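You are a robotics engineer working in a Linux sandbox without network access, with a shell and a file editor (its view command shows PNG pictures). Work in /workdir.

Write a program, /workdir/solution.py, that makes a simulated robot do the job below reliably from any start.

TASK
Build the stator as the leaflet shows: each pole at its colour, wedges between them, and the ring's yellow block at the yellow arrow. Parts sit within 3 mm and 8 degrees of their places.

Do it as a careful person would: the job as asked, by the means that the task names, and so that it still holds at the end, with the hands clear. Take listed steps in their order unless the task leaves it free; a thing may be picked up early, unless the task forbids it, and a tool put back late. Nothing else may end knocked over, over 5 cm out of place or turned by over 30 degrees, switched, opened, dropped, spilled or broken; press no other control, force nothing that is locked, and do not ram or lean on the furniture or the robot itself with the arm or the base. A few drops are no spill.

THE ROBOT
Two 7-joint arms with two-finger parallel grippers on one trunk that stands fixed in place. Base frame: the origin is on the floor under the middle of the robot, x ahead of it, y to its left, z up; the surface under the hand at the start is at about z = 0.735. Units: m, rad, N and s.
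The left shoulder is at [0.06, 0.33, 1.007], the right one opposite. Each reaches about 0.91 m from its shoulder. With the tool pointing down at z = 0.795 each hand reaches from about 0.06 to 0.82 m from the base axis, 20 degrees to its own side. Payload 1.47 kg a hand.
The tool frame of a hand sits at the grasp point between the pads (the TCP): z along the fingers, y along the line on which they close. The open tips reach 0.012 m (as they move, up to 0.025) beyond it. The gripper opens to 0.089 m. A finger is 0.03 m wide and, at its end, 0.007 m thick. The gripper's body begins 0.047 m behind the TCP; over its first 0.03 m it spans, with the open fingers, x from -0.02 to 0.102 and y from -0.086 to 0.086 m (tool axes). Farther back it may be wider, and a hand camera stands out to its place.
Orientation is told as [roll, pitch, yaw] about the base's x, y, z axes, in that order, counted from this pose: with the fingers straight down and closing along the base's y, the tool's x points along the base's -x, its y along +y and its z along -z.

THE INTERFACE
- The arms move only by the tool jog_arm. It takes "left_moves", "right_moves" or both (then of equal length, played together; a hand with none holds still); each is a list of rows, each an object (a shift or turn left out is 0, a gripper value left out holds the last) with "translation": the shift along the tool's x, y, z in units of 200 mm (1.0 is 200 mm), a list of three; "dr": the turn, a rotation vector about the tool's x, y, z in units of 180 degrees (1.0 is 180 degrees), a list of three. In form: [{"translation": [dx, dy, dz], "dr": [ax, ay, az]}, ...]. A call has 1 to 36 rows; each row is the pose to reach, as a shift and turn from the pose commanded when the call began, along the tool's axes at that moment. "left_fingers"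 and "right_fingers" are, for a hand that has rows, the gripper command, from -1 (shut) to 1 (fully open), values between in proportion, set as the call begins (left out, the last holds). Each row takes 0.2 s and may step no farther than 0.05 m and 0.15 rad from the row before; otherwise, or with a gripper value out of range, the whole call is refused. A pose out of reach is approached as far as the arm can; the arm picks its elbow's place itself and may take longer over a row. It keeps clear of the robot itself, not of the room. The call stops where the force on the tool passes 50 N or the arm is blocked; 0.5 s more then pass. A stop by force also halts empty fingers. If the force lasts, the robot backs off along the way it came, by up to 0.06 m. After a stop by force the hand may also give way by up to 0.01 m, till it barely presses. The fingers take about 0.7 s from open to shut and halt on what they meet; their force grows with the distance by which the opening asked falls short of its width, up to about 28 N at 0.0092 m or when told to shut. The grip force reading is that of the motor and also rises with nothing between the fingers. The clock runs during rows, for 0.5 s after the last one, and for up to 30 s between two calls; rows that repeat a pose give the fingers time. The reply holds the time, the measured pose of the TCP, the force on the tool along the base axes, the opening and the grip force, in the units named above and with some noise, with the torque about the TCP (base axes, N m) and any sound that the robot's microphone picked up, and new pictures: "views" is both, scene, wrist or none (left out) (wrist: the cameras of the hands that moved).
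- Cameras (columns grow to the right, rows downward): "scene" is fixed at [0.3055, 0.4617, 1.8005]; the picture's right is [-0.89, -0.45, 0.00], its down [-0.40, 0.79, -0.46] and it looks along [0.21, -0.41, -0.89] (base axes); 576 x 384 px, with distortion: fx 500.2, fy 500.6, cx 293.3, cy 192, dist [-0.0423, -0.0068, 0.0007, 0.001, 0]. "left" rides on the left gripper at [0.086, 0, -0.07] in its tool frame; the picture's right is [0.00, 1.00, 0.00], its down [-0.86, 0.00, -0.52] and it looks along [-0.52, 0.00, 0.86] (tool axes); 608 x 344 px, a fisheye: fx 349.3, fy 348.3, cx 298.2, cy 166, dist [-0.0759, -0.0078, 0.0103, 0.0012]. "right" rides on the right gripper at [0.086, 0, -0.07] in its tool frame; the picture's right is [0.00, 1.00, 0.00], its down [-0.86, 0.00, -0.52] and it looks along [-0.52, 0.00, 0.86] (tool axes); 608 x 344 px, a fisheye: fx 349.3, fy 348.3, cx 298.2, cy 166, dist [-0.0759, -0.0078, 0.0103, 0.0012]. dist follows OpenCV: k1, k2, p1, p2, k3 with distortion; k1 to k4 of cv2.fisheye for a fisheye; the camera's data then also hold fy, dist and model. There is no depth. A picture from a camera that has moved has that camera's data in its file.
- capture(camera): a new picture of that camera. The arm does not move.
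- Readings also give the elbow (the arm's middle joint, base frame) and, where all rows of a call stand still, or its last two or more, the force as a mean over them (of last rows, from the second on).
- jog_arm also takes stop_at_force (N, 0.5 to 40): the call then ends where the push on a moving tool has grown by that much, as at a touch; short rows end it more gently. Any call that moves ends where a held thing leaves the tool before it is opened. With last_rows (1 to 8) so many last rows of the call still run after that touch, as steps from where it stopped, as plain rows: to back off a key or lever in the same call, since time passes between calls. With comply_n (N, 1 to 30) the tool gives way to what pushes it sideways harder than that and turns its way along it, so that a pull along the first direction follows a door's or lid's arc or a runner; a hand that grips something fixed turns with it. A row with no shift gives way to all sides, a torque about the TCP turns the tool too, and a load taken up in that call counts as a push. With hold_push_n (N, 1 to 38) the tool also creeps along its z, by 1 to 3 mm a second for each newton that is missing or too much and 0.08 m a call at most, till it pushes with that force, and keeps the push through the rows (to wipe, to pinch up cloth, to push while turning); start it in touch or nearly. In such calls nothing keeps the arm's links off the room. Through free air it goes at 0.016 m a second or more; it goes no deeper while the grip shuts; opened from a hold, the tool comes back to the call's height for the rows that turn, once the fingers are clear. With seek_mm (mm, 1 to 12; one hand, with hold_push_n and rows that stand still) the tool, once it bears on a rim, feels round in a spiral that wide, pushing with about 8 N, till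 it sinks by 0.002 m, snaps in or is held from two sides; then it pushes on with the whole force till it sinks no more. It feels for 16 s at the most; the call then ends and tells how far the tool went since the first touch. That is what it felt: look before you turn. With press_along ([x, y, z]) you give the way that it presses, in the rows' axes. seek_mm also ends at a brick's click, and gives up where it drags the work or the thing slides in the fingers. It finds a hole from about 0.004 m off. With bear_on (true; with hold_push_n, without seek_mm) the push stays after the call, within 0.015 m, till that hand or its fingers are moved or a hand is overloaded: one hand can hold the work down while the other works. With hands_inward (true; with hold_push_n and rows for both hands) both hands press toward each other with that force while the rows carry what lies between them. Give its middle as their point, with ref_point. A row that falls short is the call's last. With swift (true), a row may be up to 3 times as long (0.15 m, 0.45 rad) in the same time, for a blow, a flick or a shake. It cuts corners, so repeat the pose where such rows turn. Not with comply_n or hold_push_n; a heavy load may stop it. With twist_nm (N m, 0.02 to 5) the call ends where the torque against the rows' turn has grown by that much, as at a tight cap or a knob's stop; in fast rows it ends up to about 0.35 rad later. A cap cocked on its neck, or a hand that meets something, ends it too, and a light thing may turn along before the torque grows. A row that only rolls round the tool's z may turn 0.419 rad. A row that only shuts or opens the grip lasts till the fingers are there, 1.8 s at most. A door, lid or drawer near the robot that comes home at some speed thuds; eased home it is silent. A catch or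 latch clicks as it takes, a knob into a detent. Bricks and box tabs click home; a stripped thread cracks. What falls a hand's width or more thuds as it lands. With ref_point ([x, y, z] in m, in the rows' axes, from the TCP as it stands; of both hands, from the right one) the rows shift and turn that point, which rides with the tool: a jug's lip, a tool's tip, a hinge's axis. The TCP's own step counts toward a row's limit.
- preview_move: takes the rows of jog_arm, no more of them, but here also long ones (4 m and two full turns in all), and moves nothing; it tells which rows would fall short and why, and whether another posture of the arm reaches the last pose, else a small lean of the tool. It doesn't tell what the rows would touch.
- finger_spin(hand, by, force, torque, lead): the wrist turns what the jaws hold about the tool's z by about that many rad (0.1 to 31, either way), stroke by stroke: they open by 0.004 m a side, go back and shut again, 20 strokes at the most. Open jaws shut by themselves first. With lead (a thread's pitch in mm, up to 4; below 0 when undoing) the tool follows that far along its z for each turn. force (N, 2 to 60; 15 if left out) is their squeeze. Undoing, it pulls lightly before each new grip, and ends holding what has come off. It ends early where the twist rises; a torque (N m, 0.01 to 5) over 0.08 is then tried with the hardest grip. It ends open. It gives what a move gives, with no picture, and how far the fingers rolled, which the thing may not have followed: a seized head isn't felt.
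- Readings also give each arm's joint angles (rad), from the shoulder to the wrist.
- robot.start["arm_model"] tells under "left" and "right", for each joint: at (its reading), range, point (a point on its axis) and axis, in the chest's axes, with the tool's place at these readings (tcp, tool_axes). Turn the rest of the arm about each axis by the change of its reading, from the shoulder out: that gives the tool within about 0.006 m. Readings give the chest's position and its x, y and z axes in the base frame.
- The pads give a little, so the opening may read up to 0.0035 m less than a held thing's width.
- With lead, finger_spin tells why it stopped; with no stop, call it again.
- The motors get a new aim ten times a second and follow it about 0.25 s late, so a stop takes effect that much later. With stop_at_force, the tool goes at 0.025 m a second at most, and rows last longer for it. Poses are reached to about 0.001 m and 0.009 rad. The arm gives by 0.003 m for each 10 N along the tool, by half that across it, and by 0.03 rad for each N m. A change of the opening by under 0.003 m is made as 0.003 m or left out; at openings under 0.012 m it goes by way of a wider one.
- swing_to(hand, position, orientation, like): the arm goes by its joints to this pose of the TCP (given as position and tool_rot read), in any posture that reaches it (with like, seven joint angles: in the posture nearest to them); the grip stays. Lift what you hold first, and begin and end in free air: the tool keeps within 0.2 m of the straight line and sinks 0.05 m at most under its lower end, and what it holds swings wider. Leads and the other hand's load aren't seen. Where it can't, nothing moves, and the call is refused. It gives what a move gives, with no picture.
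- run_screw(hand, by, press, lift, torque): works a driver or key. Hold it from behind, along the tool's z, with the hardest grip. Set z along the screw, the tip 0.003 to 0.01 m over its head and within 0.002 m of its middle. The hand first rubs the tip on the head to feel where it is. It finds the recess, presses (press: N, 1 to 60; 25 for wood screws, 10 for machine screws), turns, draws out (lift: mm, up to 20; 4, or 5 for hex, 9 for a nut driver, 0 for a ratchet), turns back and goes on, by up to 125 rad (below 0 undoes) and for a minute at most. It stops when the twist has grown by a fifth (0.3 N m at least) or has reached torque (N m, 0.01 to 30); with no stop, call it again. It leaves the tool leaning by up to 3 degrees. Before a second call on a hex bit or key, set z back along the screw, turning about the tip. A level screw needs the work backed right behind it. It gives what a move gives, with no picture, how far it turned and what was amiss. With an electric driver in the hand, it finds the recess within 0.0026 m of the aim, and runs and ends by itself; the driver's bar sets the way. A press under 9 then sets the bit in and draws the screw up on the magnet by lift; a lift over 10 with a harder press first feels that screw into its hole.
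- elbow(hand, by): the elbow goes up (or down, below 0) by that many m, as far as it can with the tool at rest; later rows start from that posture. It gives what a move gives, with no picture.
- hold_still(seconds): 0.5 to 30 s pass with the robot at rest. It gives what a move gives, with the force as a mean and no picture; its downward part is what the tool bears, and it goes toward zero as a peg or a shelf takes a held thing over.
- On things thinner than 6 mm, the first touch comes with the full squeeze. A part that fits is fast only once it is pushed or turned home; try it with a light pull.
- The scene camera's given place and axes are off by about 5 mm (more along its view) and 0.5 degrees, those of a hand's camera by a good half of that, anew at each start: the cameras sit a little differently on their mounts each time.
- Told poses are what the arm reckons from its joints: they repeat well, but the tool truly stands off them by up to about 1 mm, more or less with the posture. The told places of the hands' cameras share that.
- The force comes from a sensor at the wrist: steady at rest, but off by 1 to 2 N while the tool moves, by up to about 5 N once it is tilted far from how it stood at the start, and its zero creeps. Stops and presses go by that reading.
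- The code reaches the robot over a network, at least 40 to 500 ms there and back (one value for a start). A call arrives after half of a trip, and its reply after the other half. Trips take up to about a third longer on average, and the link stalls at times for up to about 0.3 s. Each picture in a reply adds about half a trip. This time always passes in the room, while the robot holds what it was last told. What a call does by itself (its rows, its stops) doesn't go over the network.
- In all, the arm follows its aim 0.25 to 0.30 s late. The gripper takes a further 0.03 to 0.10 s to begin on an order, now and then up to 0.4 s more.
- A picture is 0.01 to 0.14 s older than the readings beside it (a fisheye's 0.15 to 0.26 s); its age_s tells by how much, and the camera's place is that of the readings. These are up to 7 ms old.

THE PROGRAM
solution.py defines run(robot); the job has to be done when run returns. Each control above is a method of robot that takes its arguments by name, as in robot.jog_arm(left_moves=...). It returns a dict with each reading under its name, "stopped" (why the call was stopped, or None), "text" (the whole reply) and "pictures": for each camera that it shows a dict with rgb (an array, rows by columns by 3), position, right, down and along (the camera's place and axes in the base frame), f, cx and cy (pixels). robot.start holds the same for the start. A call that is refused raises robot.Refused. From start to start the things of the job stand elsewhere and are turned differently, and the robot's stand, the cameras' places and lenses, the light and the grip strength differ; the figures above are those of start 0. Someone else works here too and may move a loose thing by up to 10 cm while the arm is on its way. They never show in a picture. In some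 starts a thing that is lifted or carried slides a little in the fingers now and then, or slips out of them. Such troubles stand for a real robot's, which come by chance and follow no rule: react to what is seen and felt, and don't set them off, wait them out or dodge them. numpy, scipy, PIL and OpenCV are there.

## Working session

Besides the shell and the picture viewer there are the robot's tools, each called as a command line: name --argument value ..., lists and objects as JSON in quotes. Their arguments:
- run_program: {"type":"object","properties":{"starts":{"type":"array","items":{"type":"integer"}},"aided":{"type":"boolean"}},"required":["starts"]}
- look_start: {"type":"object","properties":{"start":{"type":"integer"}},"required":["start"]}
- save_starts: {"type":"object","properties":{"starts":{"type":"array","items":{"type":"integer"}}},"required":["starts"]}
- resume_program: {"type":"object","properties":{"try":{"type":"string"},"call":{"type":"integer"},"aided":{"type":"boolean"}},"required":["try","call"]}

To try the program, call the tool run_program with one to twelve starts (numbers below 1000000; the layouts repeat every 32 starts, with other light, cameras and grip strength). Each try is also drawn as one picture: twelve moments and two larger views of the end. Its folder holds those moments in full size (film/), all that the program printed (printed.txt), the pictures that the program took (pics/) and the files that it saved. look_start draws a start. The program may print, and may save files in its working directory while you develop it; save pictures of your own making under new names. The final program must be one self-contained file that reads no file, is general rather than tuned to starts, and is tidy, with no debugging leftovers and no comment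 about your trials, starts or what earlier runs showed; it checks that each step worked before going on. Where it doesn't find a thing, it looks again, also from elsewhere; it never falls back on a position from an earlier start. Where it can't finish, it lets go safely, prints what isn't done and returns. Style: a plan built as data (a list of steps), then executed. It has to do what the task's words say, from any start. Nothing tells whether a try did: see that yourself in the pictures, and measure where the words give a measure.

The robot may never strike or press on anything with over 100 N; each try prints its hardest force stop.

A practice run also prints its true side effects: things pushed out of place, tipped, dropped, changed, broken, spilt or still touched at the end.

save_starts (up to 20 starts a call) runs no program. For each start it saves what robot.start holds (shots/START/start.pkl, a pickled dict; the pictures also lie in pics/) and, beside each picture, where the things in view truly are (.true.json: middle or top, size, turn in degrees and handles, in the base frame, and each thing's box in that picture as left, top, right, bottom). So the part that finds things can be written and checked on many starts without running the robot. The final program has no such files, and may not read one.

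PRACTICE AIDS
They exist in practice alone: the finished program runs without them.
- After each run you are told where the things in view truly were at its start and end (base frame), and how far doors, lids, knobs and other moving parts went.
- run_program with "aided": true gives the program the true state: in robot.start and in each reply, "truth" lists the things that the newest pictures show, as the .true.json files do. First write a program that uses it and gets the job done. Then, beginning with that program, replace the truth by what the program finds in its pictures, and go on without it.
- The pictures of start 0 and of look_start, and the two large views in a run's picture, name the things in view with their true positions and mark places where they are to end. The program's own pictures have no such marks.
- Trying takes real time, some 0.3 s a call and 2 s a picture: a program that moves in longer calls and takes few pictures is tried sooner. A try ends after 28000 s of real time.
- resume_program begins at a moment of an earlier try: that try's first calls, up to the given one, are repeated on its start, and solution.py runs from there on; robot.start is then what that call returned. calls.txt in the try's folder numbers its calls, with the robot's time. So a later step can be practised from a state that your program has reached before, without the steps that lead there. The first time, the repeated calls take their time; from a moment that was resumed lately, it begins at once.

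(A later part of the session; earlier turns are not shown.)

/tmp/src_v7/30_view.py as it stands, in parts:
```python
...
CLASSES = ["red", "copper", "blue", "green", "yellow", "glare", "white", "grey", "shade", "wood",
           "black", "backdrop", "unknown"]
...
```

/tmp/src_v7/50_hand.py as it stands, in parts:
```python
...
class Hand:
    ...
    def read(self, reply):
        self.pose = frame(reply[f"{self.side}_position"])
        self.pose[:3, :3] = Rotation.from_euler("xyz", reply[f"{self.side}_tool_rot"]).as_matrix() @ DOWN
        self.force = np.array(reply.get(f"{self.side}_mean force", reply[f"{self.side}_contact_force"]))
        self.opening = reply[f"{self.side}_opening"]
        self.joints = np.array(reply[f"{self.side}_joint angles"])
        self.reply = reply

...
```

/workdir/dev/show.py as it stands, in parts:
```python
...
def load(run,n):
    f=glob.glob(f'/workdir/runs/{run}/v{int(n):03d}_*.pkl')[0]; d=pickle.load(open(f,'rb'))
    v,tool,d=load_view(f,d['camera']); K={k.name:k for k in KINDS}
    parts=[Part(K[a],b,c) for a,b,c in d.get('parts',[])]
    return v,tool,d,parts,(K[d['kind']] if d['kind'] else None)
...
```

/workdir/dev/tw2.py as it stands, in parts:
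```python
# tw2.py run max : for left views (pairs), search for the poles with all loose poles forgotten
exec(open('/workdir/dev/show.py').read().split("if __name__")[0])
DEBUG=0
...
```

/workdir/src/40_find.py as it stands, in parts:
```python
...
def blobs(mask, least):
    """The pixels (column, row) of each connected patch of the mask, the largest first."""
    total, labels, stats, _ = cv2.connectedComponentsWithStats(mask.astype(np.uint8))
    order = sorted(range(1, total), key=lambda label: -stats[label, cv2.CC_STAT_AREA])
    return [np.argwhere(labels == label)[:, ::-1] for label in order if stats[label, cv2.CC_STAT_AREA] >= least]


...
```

```bash
cd /workdir; sed -n 1341,1780p solution.py
```

```text
            slides = ticks(0.0, SHOVE, 5 * MM)[:, None] * yawed(heading)[:3, 0]
            swept = points + slides[:, None]
            ground = self.room.level(swept)
            before, after = np.minimum(self.room.clearance(swept[[0, -1]], points[:, 2].min() + 4 * MM).min(1), 0.04)
            if after > before + 10 * MM and ground.min() >= ground[0].min() and np.all(ground < swept[..., 2] + 4 * MM):
                poses = np.array([shifted(part.pose, slide) for slide in slides])
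                grips = pushing_grips(*part.body, heading)
                costs = np.maximum(self.first_costs(grips, 0.0), self.costs(grips, poses, 0.0).max(0)) - 50 * after
                hand, grip = np.unravel_index(costs.argmin(), costs.shape)
                moves.append(Move(costs.min(), self.hands[hand], part, grips[grip], 0.0, poses[-1]))
        return min((move for move in moves if np.isfinite(move.cost)), key=lambda move: move.cost, default=None)


def free_seats(parts, kind):
    return sorted(set(range(len(kind.seats))) - {part.seat for part in parts if part.kind is kind})


def next_move(hands, yoke, parts, kind, favourite):
    """The move to go on with for a kind of part, or None.

    What has fallen on the yoke comes first. The parts are shared out among the free seats, and the working hand
    keeps to its favourite if it can; where none can be gripped, room has to be made first.
    """
    def price(move):
        return move.cost - DEAD_END / 2 * (move.part is favourite and move.hand is hands[0]) if move else DEAD_END

    loose = [part for part in parts if part.seat is None]
    strays = [part for part in loose if norm((part.middle - yoke[:3, 3])[:2]) < 80 * MM]
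    routers = [Router(hands, yoke, parts, part) for part in strays or loose if strays or part.kind is kind]
    if len(strays) < 2 and all(router.kind is kind for router in routers):
        options = [[router.to_seat(seat) for seat in free_seats(parts, kind)] for router in routers] or [[]]
        pairs = zip(*linear_sum_assignment([[price(move) for move in row] for row in options]))
        if moves := [options[row][column] for row, column in pairs if options[row][column]]:
            return min(moves, key=price)
    gaps = {part: min((norm(part.middle - router.part.middle) for router in routers), default=1.0) for part in loose}
    in_the_way = [part for part in sorted(loose, key=gaps.get) if part in strays or 0.0 < gaps[part] < 0.08]
    ways_out = chain((Router(hands, yoke, parts, part).aside() for part in in_the_way),
                     (router.shove() for router in routers),
                     (Router(hands, yoke, parts, router.part, last_resort=True).aside() for router in routers))
    return next(filter(None, ways_out), None)


# ---------------------------------------------------------------- working

AS_GRIPPED = np.array([0.4 * MM, 0.4 * MM, 0.2 * MM, 0.004, 0.004, 0.008])  # how freely a part may move in a fit
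SLID = np.array([3 * MM, 0.6 * MM, 3 * MM, 0.012, 0.06, 0.012])
IN_SEAT = np.array([1 * MM, 1 * MM, 3 * MM, 0.02, 0.02, 0.03])
MOVES = 8  # moves in a row for one step
SIGHTS = 6  # close looks in a row for one move
FAINT, TRACE = 0.3, 0.15  # the merits that will do for a part that is known to be there: to measure it, to keep it
UNSEEN_SLIDE = 7 * MM  # how far a part may slide in the fingers without its showing
NUDGES = [(0.0, 0.0), (0.0, 0.0), (0.0, 0.7), (0.0, -0.7), (0.8, 0.0), (-0.8, 0.0)]  # mm, for each try at a seat
LOOKOUTS = [(0.62, 0.05), (0.5, 0.3), (0.5, -0.15), (0.75, 0.25), (0.35, 0.1)]  # mirrored for the right hand
OVERVIEWS = [(-0.03, 0.19, 0.0), (-0.03, -0.19, 0.0)]  # in the yoke's frame
STATIONS = [(0.0, 0.0, 0.0), *((x, y, 0.0) for y in (-0.14, -0.36, 0.14, 0.36) for x in (-0.15, 0.08))]


class Builder:
    """The robot's two hands and what it knows of the kit."""

    def __init__(self, robot):
        self.yoke = None
        self.parts = []  # all known parts that are not in the fingers
        self.hands = [Hand(robot, side, self.parts) for side in ("left", "right")]  # the one at work comes first

    @property
    def hand(self):
        return self.hands[0]

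    def others(self, part):
        return [other for other in self.parts if other is not part]

    def blockers(self, part):
        return [(YOKE, self.yoke), *(other.body for other in self.others(part))]

    def loose(self):
        return [part for part in self.parts if part.seat is None]

    def switch_to(self, hand):
        """Give the room over the board to this hand."""
        if hand is not self.hand:
            self.hand.park()
            self.hands.reverse()
        if not hand.calibrated:
            self.calibrate()

    # ---- keeping track

    def search_yoke(self):
        self.hands[1].park()
        for _ in range(2):
            for x, y in LOOKOUTS:
                yoke = find_yoke(self.hand.look_at(np.array([x, y * self.hand.outward, BOARD_Z]), 0.4))
                if yoke is not None:
                    self.yoke = yoke
                    return self.calibrate()
            self.hand.park()
            self.hands.reverse()
        raise Setback("the yoke isn't to be seen")

    def calibrate(self):
        """Measure the working hand's camera, and with it the yoke."""
        hand, views, yokes = self.hand, [], []
        for turn in (-1.0, 0.0, 1.0, 0.5, -0.5):
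            view = hand.look_at(self.yoke[:3, 3] + 0.03 * UP, 0.22, turn)
            yoke = find_yoke(view, [part.body for part in self.parts], self.yoke)
            if yoke is not None:
                views.append(view)
                yokes.append(yoke)
            if len(views) == 3:
                hand.camera, self.yoke = calibrate(views, yokes, hand.camera)
                hand.calibrated = True
                return
        raise Setback(f"the {hand.side} camera doesn't get a good view of the yoke")

    def yoke_in(self, view, load=()):
        """The yoke's pose as this view shows it."""
        blockers = [*load, *(part.body for part in self.parts)]
        yoke = fit([view], YOKE, self.yoke, YOKE_PLAY, blockers, raised(self.yoke, YOKE_RIM), (12.0, *WIDE))
        if support([view], YOKE, yoke, blockers) < 0.5:
            raise Setback("the yoke isn't where it was")
        return yoke

    def check_yoke(self):
        """If the yoke has been pushed, measure it anew and forget where the loose parts were."""
        view = self.hand.look_at(self.yoke[:3, 3], 0.33)
        yoke = find_yoke(view, [part.body for part in self.parts], self.yoke)
        if yoke is not None and abs(place(yoke, YOKE.corners) - place(self.yoke, YOKE.corners))[:, :2].max() > 4 * MM:
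            self.yoke = yoke
            self.parts[:] = [Part(part.kind, yoke @ part.kind.seats[part.seat], part.seat)
                             for part in self.parts if part.seat is not None]
            self.calibrate()

    def take_stock(self, views, aimed_at=None):
        """Update the loose parts from a view or a pair: refine those shown, forget those gone, add missing ones.

        A part of which one view shows a trace in passing is taken to be still there, unless it turns up anew.
        """
        doubted = []
        for part in self.loose():
            if part is aimed_at or (len(views) > 1 or part.upright) and well_seen(views, part, self.blockers(part)):
                merit, pose = refine(views, part.kind, [part.pose], self.blockers(part))
                stayed = abs(Part(part.kind, pose).corners - part.corners).max() < 3 * MM
                if merit > (LIKELY if len(views) > 1 or stayed else SURE):
                    part.pose = pose
                else:
                    self.parts.remove(part)
                    doubted += [part] if len(views) == 1 and part is not aimed_at and merit > TRACE else []
        Search(views, self.yoke, self.parts).run()
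        for part in doubted:
            if part.kind in self.missing() and all(norm(part.middle - other.middle) > 0.02 for other in self.parts):
                self.parts.append(part)

    def missing(self):
        return [kind for kind in KINDS if count(self.parts, kind) < len(kind.seats)]

    def hand_for(self, spot):
        """The working hand, after a change of hands if the spot is too far for it."""
        if norm((spot - self.hand.shoulder)[:2]) > max(0.72, norm((spot - self.hands[1].shoulder)[:2])):
            self.switch_to(self.hands[1])
        return self.hand

    def inspect(self, spot, aimed_at=None):
        self.take_stock(self.hand.look_twice(np.array([*spot[:2], BOARD_Z])), aimed_at)

    def survey(self):
        """Look over the board, then closely at what may be a missing part, then everywhere, till all are found."""
        views = []
        for spot in place(self.yoke, OVERVIEWS):
            if self.missing():
                views.append(self.hand_for(spot).look_at(spot, 0.33))
                self.take_stock(views[-1:])
        leads = [spot for view in views for spot in Search([view], self.yoke, self.parts).leads()]
        for spot in [*leads, *place(self.yoke, STATIONS)]:
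            if self.missing():
                self.hand_for(spot)
                self.inspect(spot)

    # ---- picking up and setting down

    def sight(self, move):
        """Bring the hand over the part and see where it is now."""
        hand, part, tool = move.hand, move.part, move.part.pose @ move.grip.tool
        self.switch_to(hand)
        standing = part.upright and move.grip.seating
        if standing:
            hand.swing(tool)
            self.take_stock([hand.look(move.opening)], part)
        if not standing or part not in self.parts:
            self.inspect(part.middle, part)
        if part not in self.parts:
            self.survey()

    def choose(self, kind):
        """The next move for a kind of part, planned after a close look from the hand that is to make it."""
        if not count(self.loose(), kind):
            self.survey()
        sighted = None
        for _ in range(SIGHTS):
            move = next_move(self.hands, self.yoke, self.parts, kind, sighted)
            if move is None:
                self.parts[:] = [part for part in self.parts if part.kind is not kind or part.seat is not None]
                break
            if move.part is sighted and move.hand is self.hand:
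                return move
            self.sight(move)
            sighted = move.part
        raise Setback(f"no {kind.name} is to be seen and reached")

    def approach(self, move):
        """Bring the fingers down to the part by feel."""
        hand, tool, opening = move.hand, move.part.pose @ move.grip.tool, move.opening
        hand.visited.append(tool)
        if abs(hand.opening - opening) > 1.5 * MM:
            hand.set_fingers(opening)
        if norm(turn_of(inv(hand.aim) @ tool)) > 0.3:
            hand.swing(tool)
        hand.carry(backed_off(tool, 0.04))
        hand.feel([tool] if move.grip.seating else [backed_off(tool, 0.04), tool], 4.0)
        if not hand.is_at(tool, 3 * MM, 0.05):
            raise Setback(f"the fingers met something on their way to the {move.part.kind.name}")

    def pick(self, move):
        hand, part, grip = move.hand, move.part, move.grip
        self.approach(move)
        hand.set_fingers(0.0)
        if not (0.85 if grip.seating else 0.5) * grip.width < hand.opening < grip.width + 3.5 * MM:
            raise Setback(f"the fingers missed the {part.kind.name}")
        self.parts.remove(part)
        held = inv(hand.pose) @ part.pose
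        askew = held @ grip.tool
        hand.load, hand.held = part, frame((0.0, -askew[1, 3], 0.0), turn_of(askew) * (-1, 0, -1)) @ held

    def measure(self, view, rolls=()):
        """Take from a view how the part sits in the fingers. False if it doesn't show that."""
        hand, shape = self.hand, self.hand.load.kind.shape
        pose = hand.pose @ hand.held
        pads = hand.pose @ frame((0.0, 0.0, tip_reach(hand.opening) - 5 * MM))
        fits = [(0.0, fit([view], shape, pose, AS_GRIPPED, (), pads))]
        for slide, swing in product((0.0, 4 * MM, 8 * MM), (0.0, -0.15, 0.15)):
            guess = raised(pads @ frame(turn=(0.0, swing, 0.0)) @ inv(pads) @ pose, -slide)
            fits.append((0.08 + 0.5 * abs(swing), fit([view], shape, guess, SLID, (), pads, WIDE[1:])))
        fits += [(0.08, fit([view], shape, pose @ yawed(roll), FREE, (), pads, WIDE)) for roll in rolls]
        handicaps, poses = zip(*fits)
        merit, pose = best_fit([view], hand.load.kind, poses, (), handicaps)
        if merit > FAINT:
            hand.held = inv(hand.pose) @ pose
        return merit > FAINT

    def let_go(self):
        """Open a little and rise; the part is taken to stay as it was held."""
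        hand = self.hand
        part, hand.load = hand.load, None
        part.pose = hand.pose @ hand.held
        self.parts.append(part)
        hand.set_fingers(hand.opening + 2 * RELEASE_GAP)
        hand.move(backed_off(hand.aim, 0.02), 0.01)
        hand.rise()
        return part

    def set_down(self, target):
        """Set the held part down on the board with the target's tilt, whichever way it has rolled in the fingers."""
        hand = self.hand
        hand.carry(target @ inv(hand.held), around=self.yoke[:3, 3])
        seen = self.measure(hand.look(), rolls=np.radians(range(-45, 46, 15)))
        tool = hand.aim
        if tilt_of(target) < 0.1:
            upright = Rotation.align_vectors([UP], [(tool @ hand.held)[:3, 2]])[0].as_rotvec()
            tool = frame(tool[:3, 3], upright) @ frame(-tool[:3, 3]) @ tool
        tool = raised(tool, self.yoke[2, 3] - hand.lowest(tool))
        hand.feel([raised(tool, 10 * MM)], 4.0)
        hand.feel([raised(tool, -3 * MM if seen else -15 * MM)], 1.5)
        part = self.let_go()
        part.pose = raised(part.pose, self.yoke[2, 3] - part.corners[:, 2].min())
        if not part.upright:  # it may have rolled over
            self.parts.remove(part)
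            self.inspect(part.middle)

    def shove(self, move):
        """Slide a part along with the shut fingers, and look where it has got to."""
        self.approach(move)
        self.hand.feel([move.target @ move.grip.tool], 6.0)
        self.parts.remove(move.part)
        self.inspect(place(move.target, move.part.kind.shape.middle))

    # ---- seating

    def insert(self, seat):
        """Lower the held part into its seat by feel; where it lands on an edge, look and try again."""
        hand, kind = self.hand, self.hand.load.kind
        hand.carry(self.yoke @ kind.seats[seat] @ inv(hand.held), around=self.yoke[:3, 3])
        for attempt, nudge in enumerate(NUDGES):
            view = hand.look()
            if not self.measure(view):
                raise Setback(f"the {kind.name} doesn't sit in the fingers as it should")
            goal = self.yoke_in(view, [(kind.shape, hand.pose @ hand.held)]) @ kind.seats[seat]
            way = [goal @ frame(np.array([outward + nudge[0], nudge[1], up]) * MM) @ inv(hand.held)
                   for outward, up in kind.way_in]
            hand.feel([raised(way[0], max(0.0, hand.aim[2, 3] - way[0][2, 3])), *way], 5.0)
            height = (inv(goal) @ hand.pose @ hand.held)[2, 3]
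            if height < kind.release + (UNSEEN_SLIDE if attempt else 2.5 * MM):
                return self.let_go()
            hand.move(raised(hand.aim, max(height, kind.way_in[0][1] * MM) - height + 4 * MM), 0.01)
        raise Setback(f"the {kind.name} doesn't go in")

    def is_home(self, part, seat, down=False):
        """Look whether the part sits in its seat; down tells that it has been felt to be at the seat's height."""
        view, kind, blockers = self.hand.look(), part.kind, self.blockers(part)
        goal = self.yoke_in(view) @ kind.seats[seat]
        heights = ticks(0.0, 0.0 if down else max(16 * MM, part.pose[2, 3] - goal[2, 3] + 8 * MM), 4 * MM)
        play = IN_SEAT * (1, 1, 0.1 if down else 1, 1, 1, 1)
        fits = [fit([view], kind.shape, raised(goal, height), play, blockers) for height in heights]
        merit, pose = best_fit([view], kind, fits, blockers, 0.08 * (heights > 0.0))
        if merit < FAINT:
            self.parts.remove(part)
            raise Setback(f"the {kind.name} isn't in its seat")
        offset = inv(goal) @ pose
        part.pose = self.yoke @ kind.seats[seat] @ offset
        miss = (place(offset, kind.shape.middle) - kind.shape.middle) * (1, 1, 1.0 if kind is WEDGE else 0.6)
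        return norm(miss) < 2.3 * MM and norm(turn_of(offset)) < 0.1

    def press(self, part):
        """Push a wedge down with the shut fingers. True if they get to where its top is when it is home."""
        hand, hover, opening = self.hand, self.hand.aim, self.hand.opening
        hand.set_fingers(0.0)
        top, home = place(part.pose, (1 * MM, 0.0, BLOCK_TOP)), self.yoke[2, 3] + YOKE_FLOOR + BLOCK_TOP
        tips = place(hand.aim, finger_points(0.0))
        tool = shifted(hand.aim, top - tips[tips[:, 2] < tips[:, 2].min() + 0.3 * MM].mean(0))
        hand.carry(tool)
        hand.feel([raised(tool, home - top[2] - 4 * MM)], 20.0)
        down = hand.lowest(hand.pose) < home + 2.5 * MM
        hand.carry(hover)
        hand.set_fingers(opening)
        return down

    def confirm(self, part, seat):
        """See that the part has gone home; a wedge that stands high is pushed."""
        if not (self.is_home(part, seat) or part.kind is WEDGE and self.is_home(part, seat, self.press(part))):
            raise Setback(f"the {part.kind.name} hasn't gone home")
        part.seat = seat

    def settle(self, part):
        """Take a closer look at a loose part that seems to have fallen into a seat of its own."""
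        kind, grips = part.kind, [grip for grip in part.kind.grips if grip.seating]
        for seat, twin in product(free_seats(self.parts, kind), kind.twins):
            goal = self.yoke @ kind.seats[seat]
            offset = inv(goal) @ part.pose @ twin
            if norm(offset[:2, 3]) < 8 * MM and offset[2, 3] < 0.045 and norm(turn_of(offset)) < 0.25:
                costs = strain(self.hands, kind, grips, goal[None])[0]
                hand, grip = np.unravel_index(costs.argmin(), costs.shape)
                part.pose = goal @ offset
                self.switch_to(self.hands[hand])
                self.hand.swing(goal @ grips[grip].tool)
                self.hand.carry(self.hand.above(goal @ grips[grip].tool))
                self.hand.set_fingers(grips[grip].width + 2 * RELEASE_GAP)
                with suppress(Setback):
                    self.confirm(part, seat)
                return

    def fill(self, kind, number):
        """See to it that so many parts of a kind are seated."""
        for _ in range(MOVES):
            if len(kind.seats) - len(free_seats(self.parts, kind)) >= number:
                return
            move = self.choose(kind)
            if not move.grip.width:
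                self.shove(move)
            elif move.seat is None:
                self.pick(move)
                self.set_down(move.target)
            else:
                self.pick(move)
                self.confirm(self.insert(move.seat), move.seat)
        raise Setback(f"the {kind.name} keeps being set down elsewhere")

    # ---- after a setback, and at the end

    def empty_hand(self):
        """Take a part that is still held back to where it came from, and get the hand clear."""
        hand = self.hand
        with suppress(Setback):
            if hand.load:
                hand.carry(hand.visited[-1])
        with suppress(Setback):
            if hand.load:
                hand.feel([raised(hand.aim, hand.visited[-1][2, 3] - hand.aim[2, 3] - 2 * MM)], 2.0)
                self.parts.remove(self.let_go())
        if hand.opening < 5 * MM or hand.reply[f"{hand.side}_gripper_force"] > 10.0:
            hand.set_fingers(hand.opening + 2 * RELEASE_GAP)
        hand.rise()

    def recover(self):
        """Look at what has happened where the hand was, and find all parts again."""
        spot = self.hand.pose[:3, 3]
        self.empty_hand()
        if self.yoke is not None and self.hand.calibrated:
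            self.check_yoke()
            self.hand_for(spot)
            self.inspect(spot)
            self.survey()
            for part in self.loose():
                self.settle(part)

    def withdraw(self):
        self.empty_hand()
        self.hand.set_fingers(FULL_OPENING)
        self.hand.park()


# ---------------------------------------------------------------- the plan

TRIES = 10
PLAN = [
    ("find the yoke", Builder.search_yoke),
    ("find the parts", Builder.survey),
    *((f"seat {kind.name} {number} of {len(kind.seats)}", partial(Builder.fill, kind=kind, number=number))
      for kind in KINDS for number in range(1, len(kind.seats) + 1)),
]


def carry_out(builder, words, action):
    """Do one step, looking again after each setback. True if it worked."""
    for attempt in range(TRIES):
        try:
            if attempt:
                builder.recover()
            action(builder)
            return True
        except (Setback, builder.hand.robot.Refused) as setback:
            print(f"{words}: {setback}")
    return False


def run(robot):
    builder = Builder(robot)
    left = list(PLAN)
    while left and carry_out(builder, *left[0]):
        left.pop(0)
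    builder.withdraw()
    print("Not done: " + ", ".join(words for words, _ in left) if left else "The stator is built.")
```

```bash
cd /workdir; cat dev/show.py; ls runs/036_start3123 | head -20; ls runs/036_start3123/pics | head -5; ls view | head -50; python - <<'P'
import json,glob
f=sorted(glob.glob('shots/*/pics/*scene*.true.json'))[0]
d=json.load(open(f))
for t in (d if isinstance(d,list) else d.get('things',d)):
    print(t)
P
```

```text
exec(open('/workdir/dev/load.py').read())
import sys
def load(run,n):
    f=glob.glob(f'/workdir/runs/{run}/v{int(n):03d}_*.pkl')[0]; d=pickle.load(open(f,'rb'))
    v,tool,d=load_view(f,d['camera']); K={k.name:k for k in KINDS}
    parts=[Part(K[a],b,c) for a,b,c in d.get('parts',[])]
    return v,tool,d,parts,(K[d['kind']] if d['kind'] else None)
if __name__=='__main__':
    run=sys.argv[1]; sc=float(sys.argv[2]); ims=[]
    for n in sys.argv[3:]:
        raw=n.endswith('r'); v,tool,d,parts,kind=load(run,n.rstrip('r'))
        items=[p.body for p in parts]
        if kind:
            pose=fit([v],kind.shape,tool@d['held'],AS_GRIPPED,(),tool@frame((0,0,.02)),WIDE); items.append((kind.shape,pose))
        if d.get('yoke') is not None: items.append((YOKE,fit([v],YOKE,d['yoke'],YOKE_PLAY,items,raised(d['yoke'],YOKE_RIM))))
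        im=np.ascontiguousarray(overlay(v,[] if raw else items,sc=sc)); cv2.putText(im,n,(5,20),0,.7,(0,255,255),2); ims.append(im)
    c=max(1,int(1900//ims[0].shape[1])); c=min(c,len(ims))
    while len(ims)%c: ims.append(ims[0]*0)
    cv2.imwrite('/workdir/view/a.png',np.vstack([np.hstack(ims[i:i+c]) for i in range(0,len(ims),c)]))
calls.txt
film
film.png
log.txt
pics
printed.txt
solution.py
v001_left.pkl
v002_left.pkl
v003_left.pkl
v004_left.pkl
v005_left.pkl
v006_right.pkl
v007_right.pkl
v008_right.pkl
v009_right.pkl
v010_left.pkl
v011_left.pkl
v012_left.pkl
v013_left.pkl
000_left.json
000_left.png
000_right.json
000_right.png
000_scene.json
a.png
b.png
c.png
scenes0.png
scenes1.png
{'name': 'red wound pole', 'centre': [0.518, 0.215, 0.784], 'size': [0.033, 0.033, 0.075], 'yaw': -90.0, 'tilt': 0, 'foot_top_z': [0.747, 0.822], 'box': [243, 271, 263, 295]}
{'name': 'green slot wedge', 'centre': [0.487, -0.1, 0.78], 'size': [0.028, 0.016, 0.066], 'yaw': -90.0, 'tilt': 0, 'foot_top_z': [0.747, 0.812], 'box': [322, 160, 334, 182]}
{'name': 'white wound pole', 'centre': [0.607, 0.292, 0.784], 'size': [0.033, 0.033, 0.075], 'yaw': 0.0, 'tilt': 0, 'foot_top_z': [0.747, 0.822], 'box': [187, 284, 209, 307]}
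{'name': 'green slot wedge', 'centre': [0.487, -0.162, 0.78], 'size': [0.028, 0.016, 0.066], 'yaw': -90.0, 'tilt': 0, 'foot_top_z': [0.747, 0.812], 'box': [333, 140, 345, 162]}
{'name': 'blue wound pole', 'centre': [0.515, 0.29, 0.784], 'size': [0.033, 0.033, 0.075], 'yaw': 90.0, 'tilt': 0, 'foot_top_z': [0.747, 0.822], 'box': [224, 302, 246, 326]}
{'name': 'green slot wedge', 'centre': [0.487, -0.224, 0.78], 'size': [0.028, 0.016, 0.066], 'yaw': -90.0, 'tilt': 0, 'foot_top_z': [0.747, 0.812], 'box': [344, 120, 355, 143]}
{'name': 'red wound pole', 'centre': [0.698, 0.215, 0.784], 'size': [0.033, 0.033, 0.075], 'yaw': -90.0, 'tilt': 0, 'foot_top_z': [0.747, 0.822], 'box': [170, 235, 192, 259]}
{'name': 'green slot wedge', 'centre': [0.552, -0.1, 0.78], 'size': [0.028, 0.016, 0.066], 'yaw': -90.0, 'tilt': 0, 'foot_top_z': [0.747, 0.812], 'box': [298, 149, 308, 171]}
{'name': 'white wound pole', 'centre': [0.698, 0.307, 0.784], 'size': [0.033, 0.033, 0.075], 'yaw': -157.0, 'tilt': 0, 'foot_top_z': [0.747, 0.822], 'box': [145, 273, 168, 294]}
{'name': 'green slot wedge', 'centre': [0.552, -0.162, 0.78], 'size': [0.028, 0.016, 0.066], 'yaw': -90.0, 'tilt': 0, 'foot_top_z': [0.747, 0.812], 'box': [309, 130, 319, 152]}
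{'name': 'blue wound pole', 'centre': [0.622, 0.22, 0.784], 'size': [0.033, 0.033, 0.075], 'yaw': 143.0, 'tilt': 0, 'foot_top_z': [0.747, 0.822], 'box': [198, 252, 219, 276]}
{'name': 'green slot wedge', 'centre': [0.552, -0.224, 0.78], 'size': [0.028, 0.016, 0.066], 'yaw': -90.0, 'tilt': 0, 'foot_top_z': [0.747, 0.812], 'box': [320, 111, 330, 133]}
{'name': 'connection ring', 'centre': [0.672, -0.165, 0.767], 'size': [0.11, 0.108, 0.02], 'yaw': -90.0, 'tilt': 0, 'foot_top_z': [0.757, 0.777], 'box': [250, 109, 294, 147]}
{'name': 'stator yoke', 'centre': [0.602, 0.05, 0.775], 'size': [0.172, 0.172, 0.057], 'yaw': -90.0, 'tilt': 0, 'foot_top_z': [0.747, 0.804], 'box': [205, 165, 305, 255]}
{'name': 'stator kit board', 'centre': [0.602, 0.05, 0.757], 'size': [0.88, 0.33, 0.045], 'yaw': -90.0, 'tilt': 0, 'foot_top_z': [0.735, 0.78], 'box': [84, 58, 391, 393]}
```

```bash
cd /workdir; export OMP_NUM_THREADS=1; python dev/show.py 036_start3123 1.5 53r 54r 58r 59r 63r 64r; ls runs/036_start3123/film; cat runs/036_start3123/printed.txt | tail -20
```

```text
00_0s.png
01_32s.png
02_75s.png
03_97s.png
04_123s.png
05_173s.png
06_217s.png
07_301s.png
08_374s.png
09_464s.png
10_638s.png
11_682s.png
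seat wedge 1 of 6: the wedge slipped out of the fingers
seat wedge 3 of 6: the wedge slipped out of the fingers
seat wedge 6 of 6: the wedge slipped out of the fingers
The stator is built.
```

View /workdir/view/a.png

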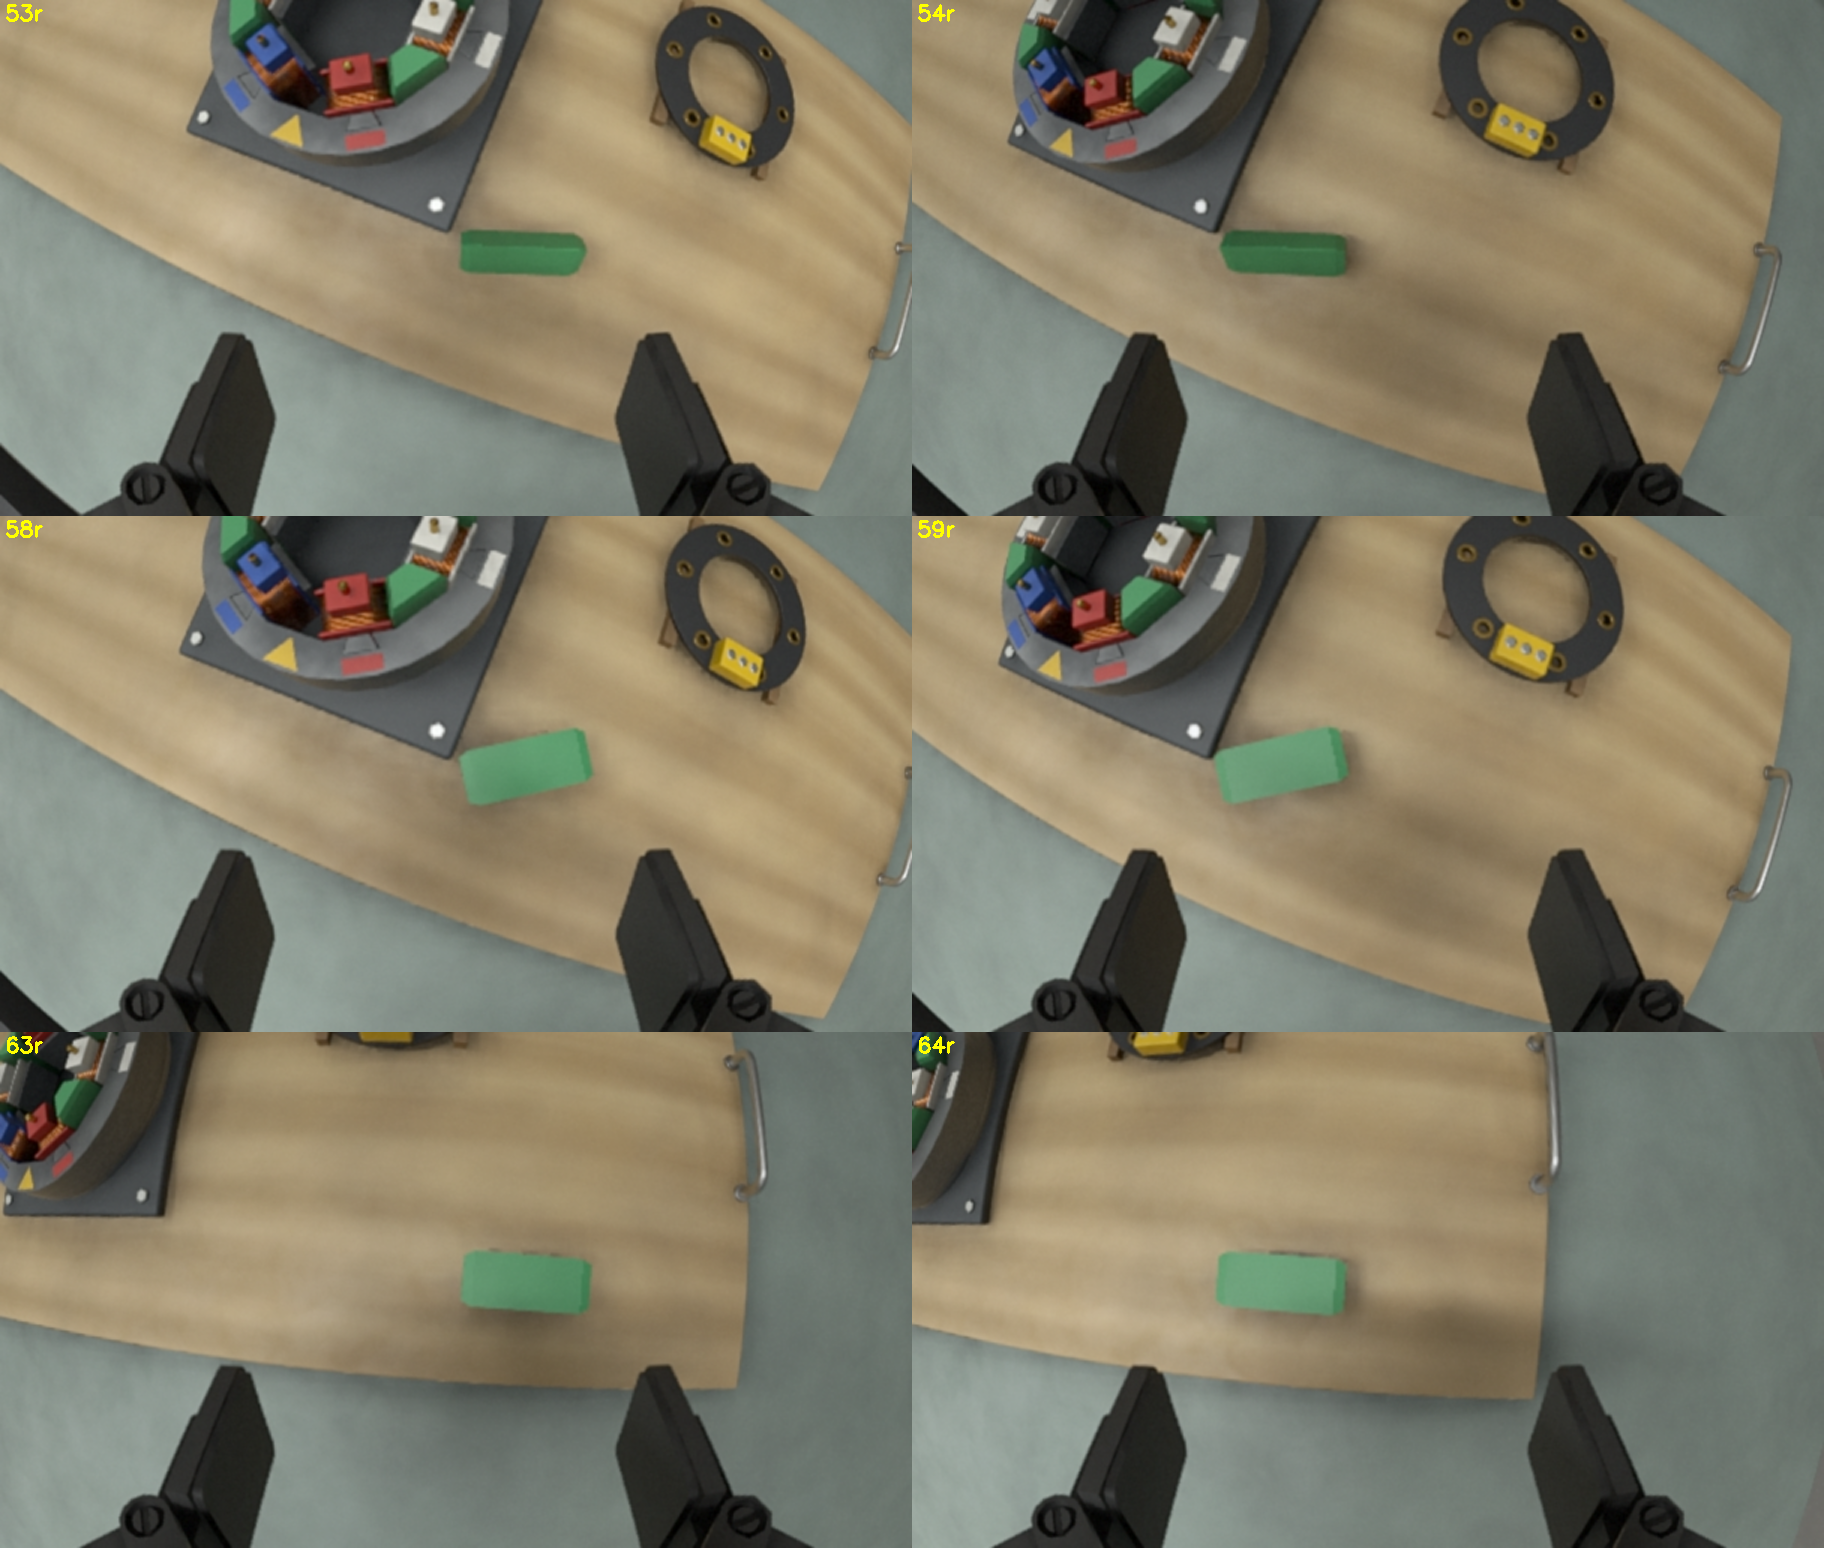

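```bash
cd /workdir; export OMP_NUM_THREADS=1; cat > /tmp/zoomw.py <<'P'
exec(open('/workdir/dev/show.py').read().split("if __name__")[0])
ims=[]
for run,n in [('036_start3123',53),('036_start3123',54),('036_start3123',58),('036_start3123',59),('036_start3123',63),('036_start3123',64)]:
    v,tool,d,parts,kind=load(run,n)
    m=v.classes==CLASSES.index('green')
    b=max(blobs(m,100),key=lambda p:-np.abs(p.mean(0)-(300,170)).sum())
    c=b.mean(0).astype(int)
    crop=v.rgb[c[1]-35:c[1]+35,c[0]-55:c[0]+55]
    crop=np.clip((crop-crop.min())/(crop.max()-crop.min())*255,0,255).astype(np.uint8)
    ims.append(cv2.resize(crop[...,::-1],None,fx=7,fy=7,interpolation=cv2.INTER_CUBIC))
cv2.imwrite('/workdir/view/a.png',np.vstack([np.hstack(ims[i:i+2]) for i in range(0,6,2)]))
P
python /tmp/zoomw.py
```

```text
(no output)
```

View /workdir/view/a.png

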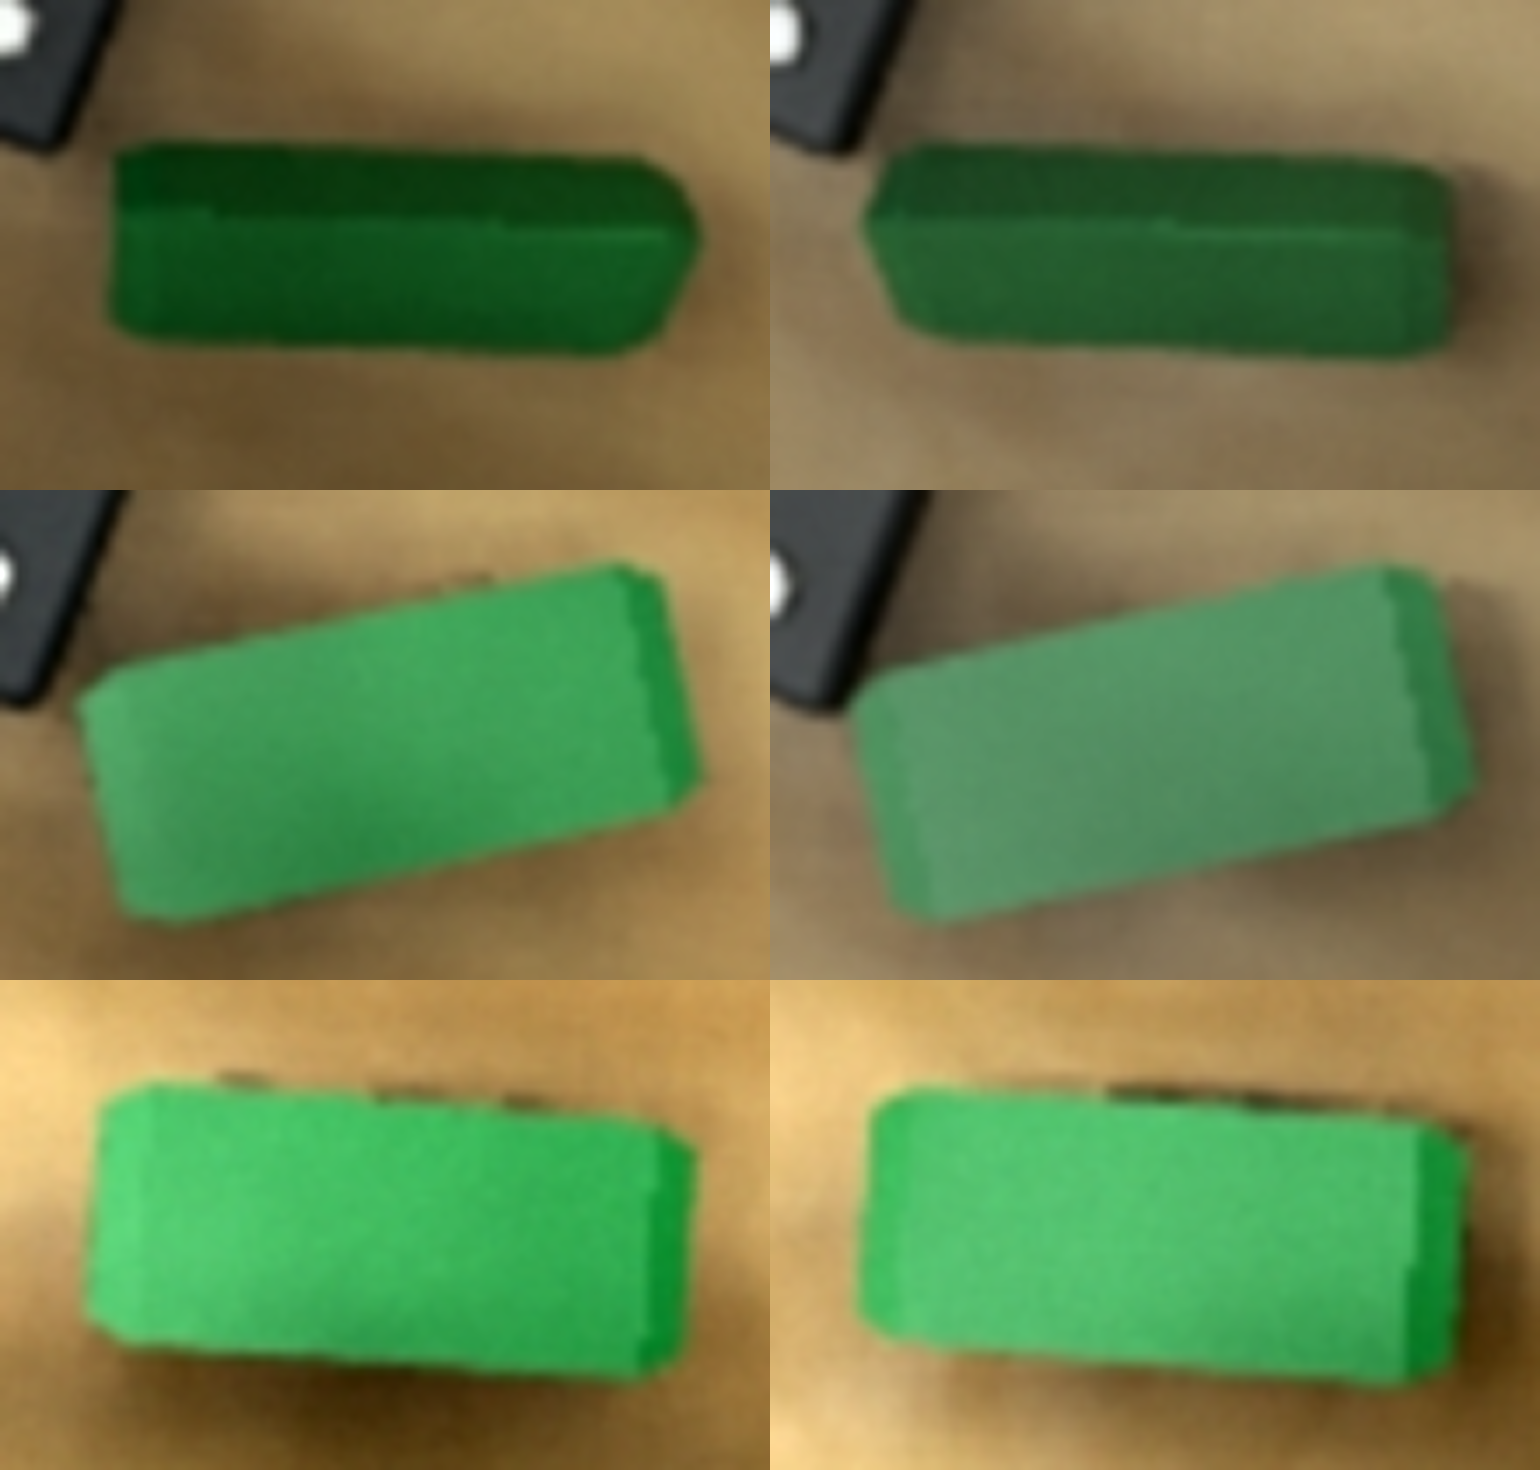

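```bash
cd /workdir; cp solution.py /tmp/final_candidate.py; rm -rf /tmp/src_v8; cp -r src /tmp/src_v8; md5sum solution.py; df -h /workdir | tail -1
```

```text
f36d36f6e021258e179b3b2df208cef8  solution.py
/dev/vda        252G   13G   69G  16% /
```

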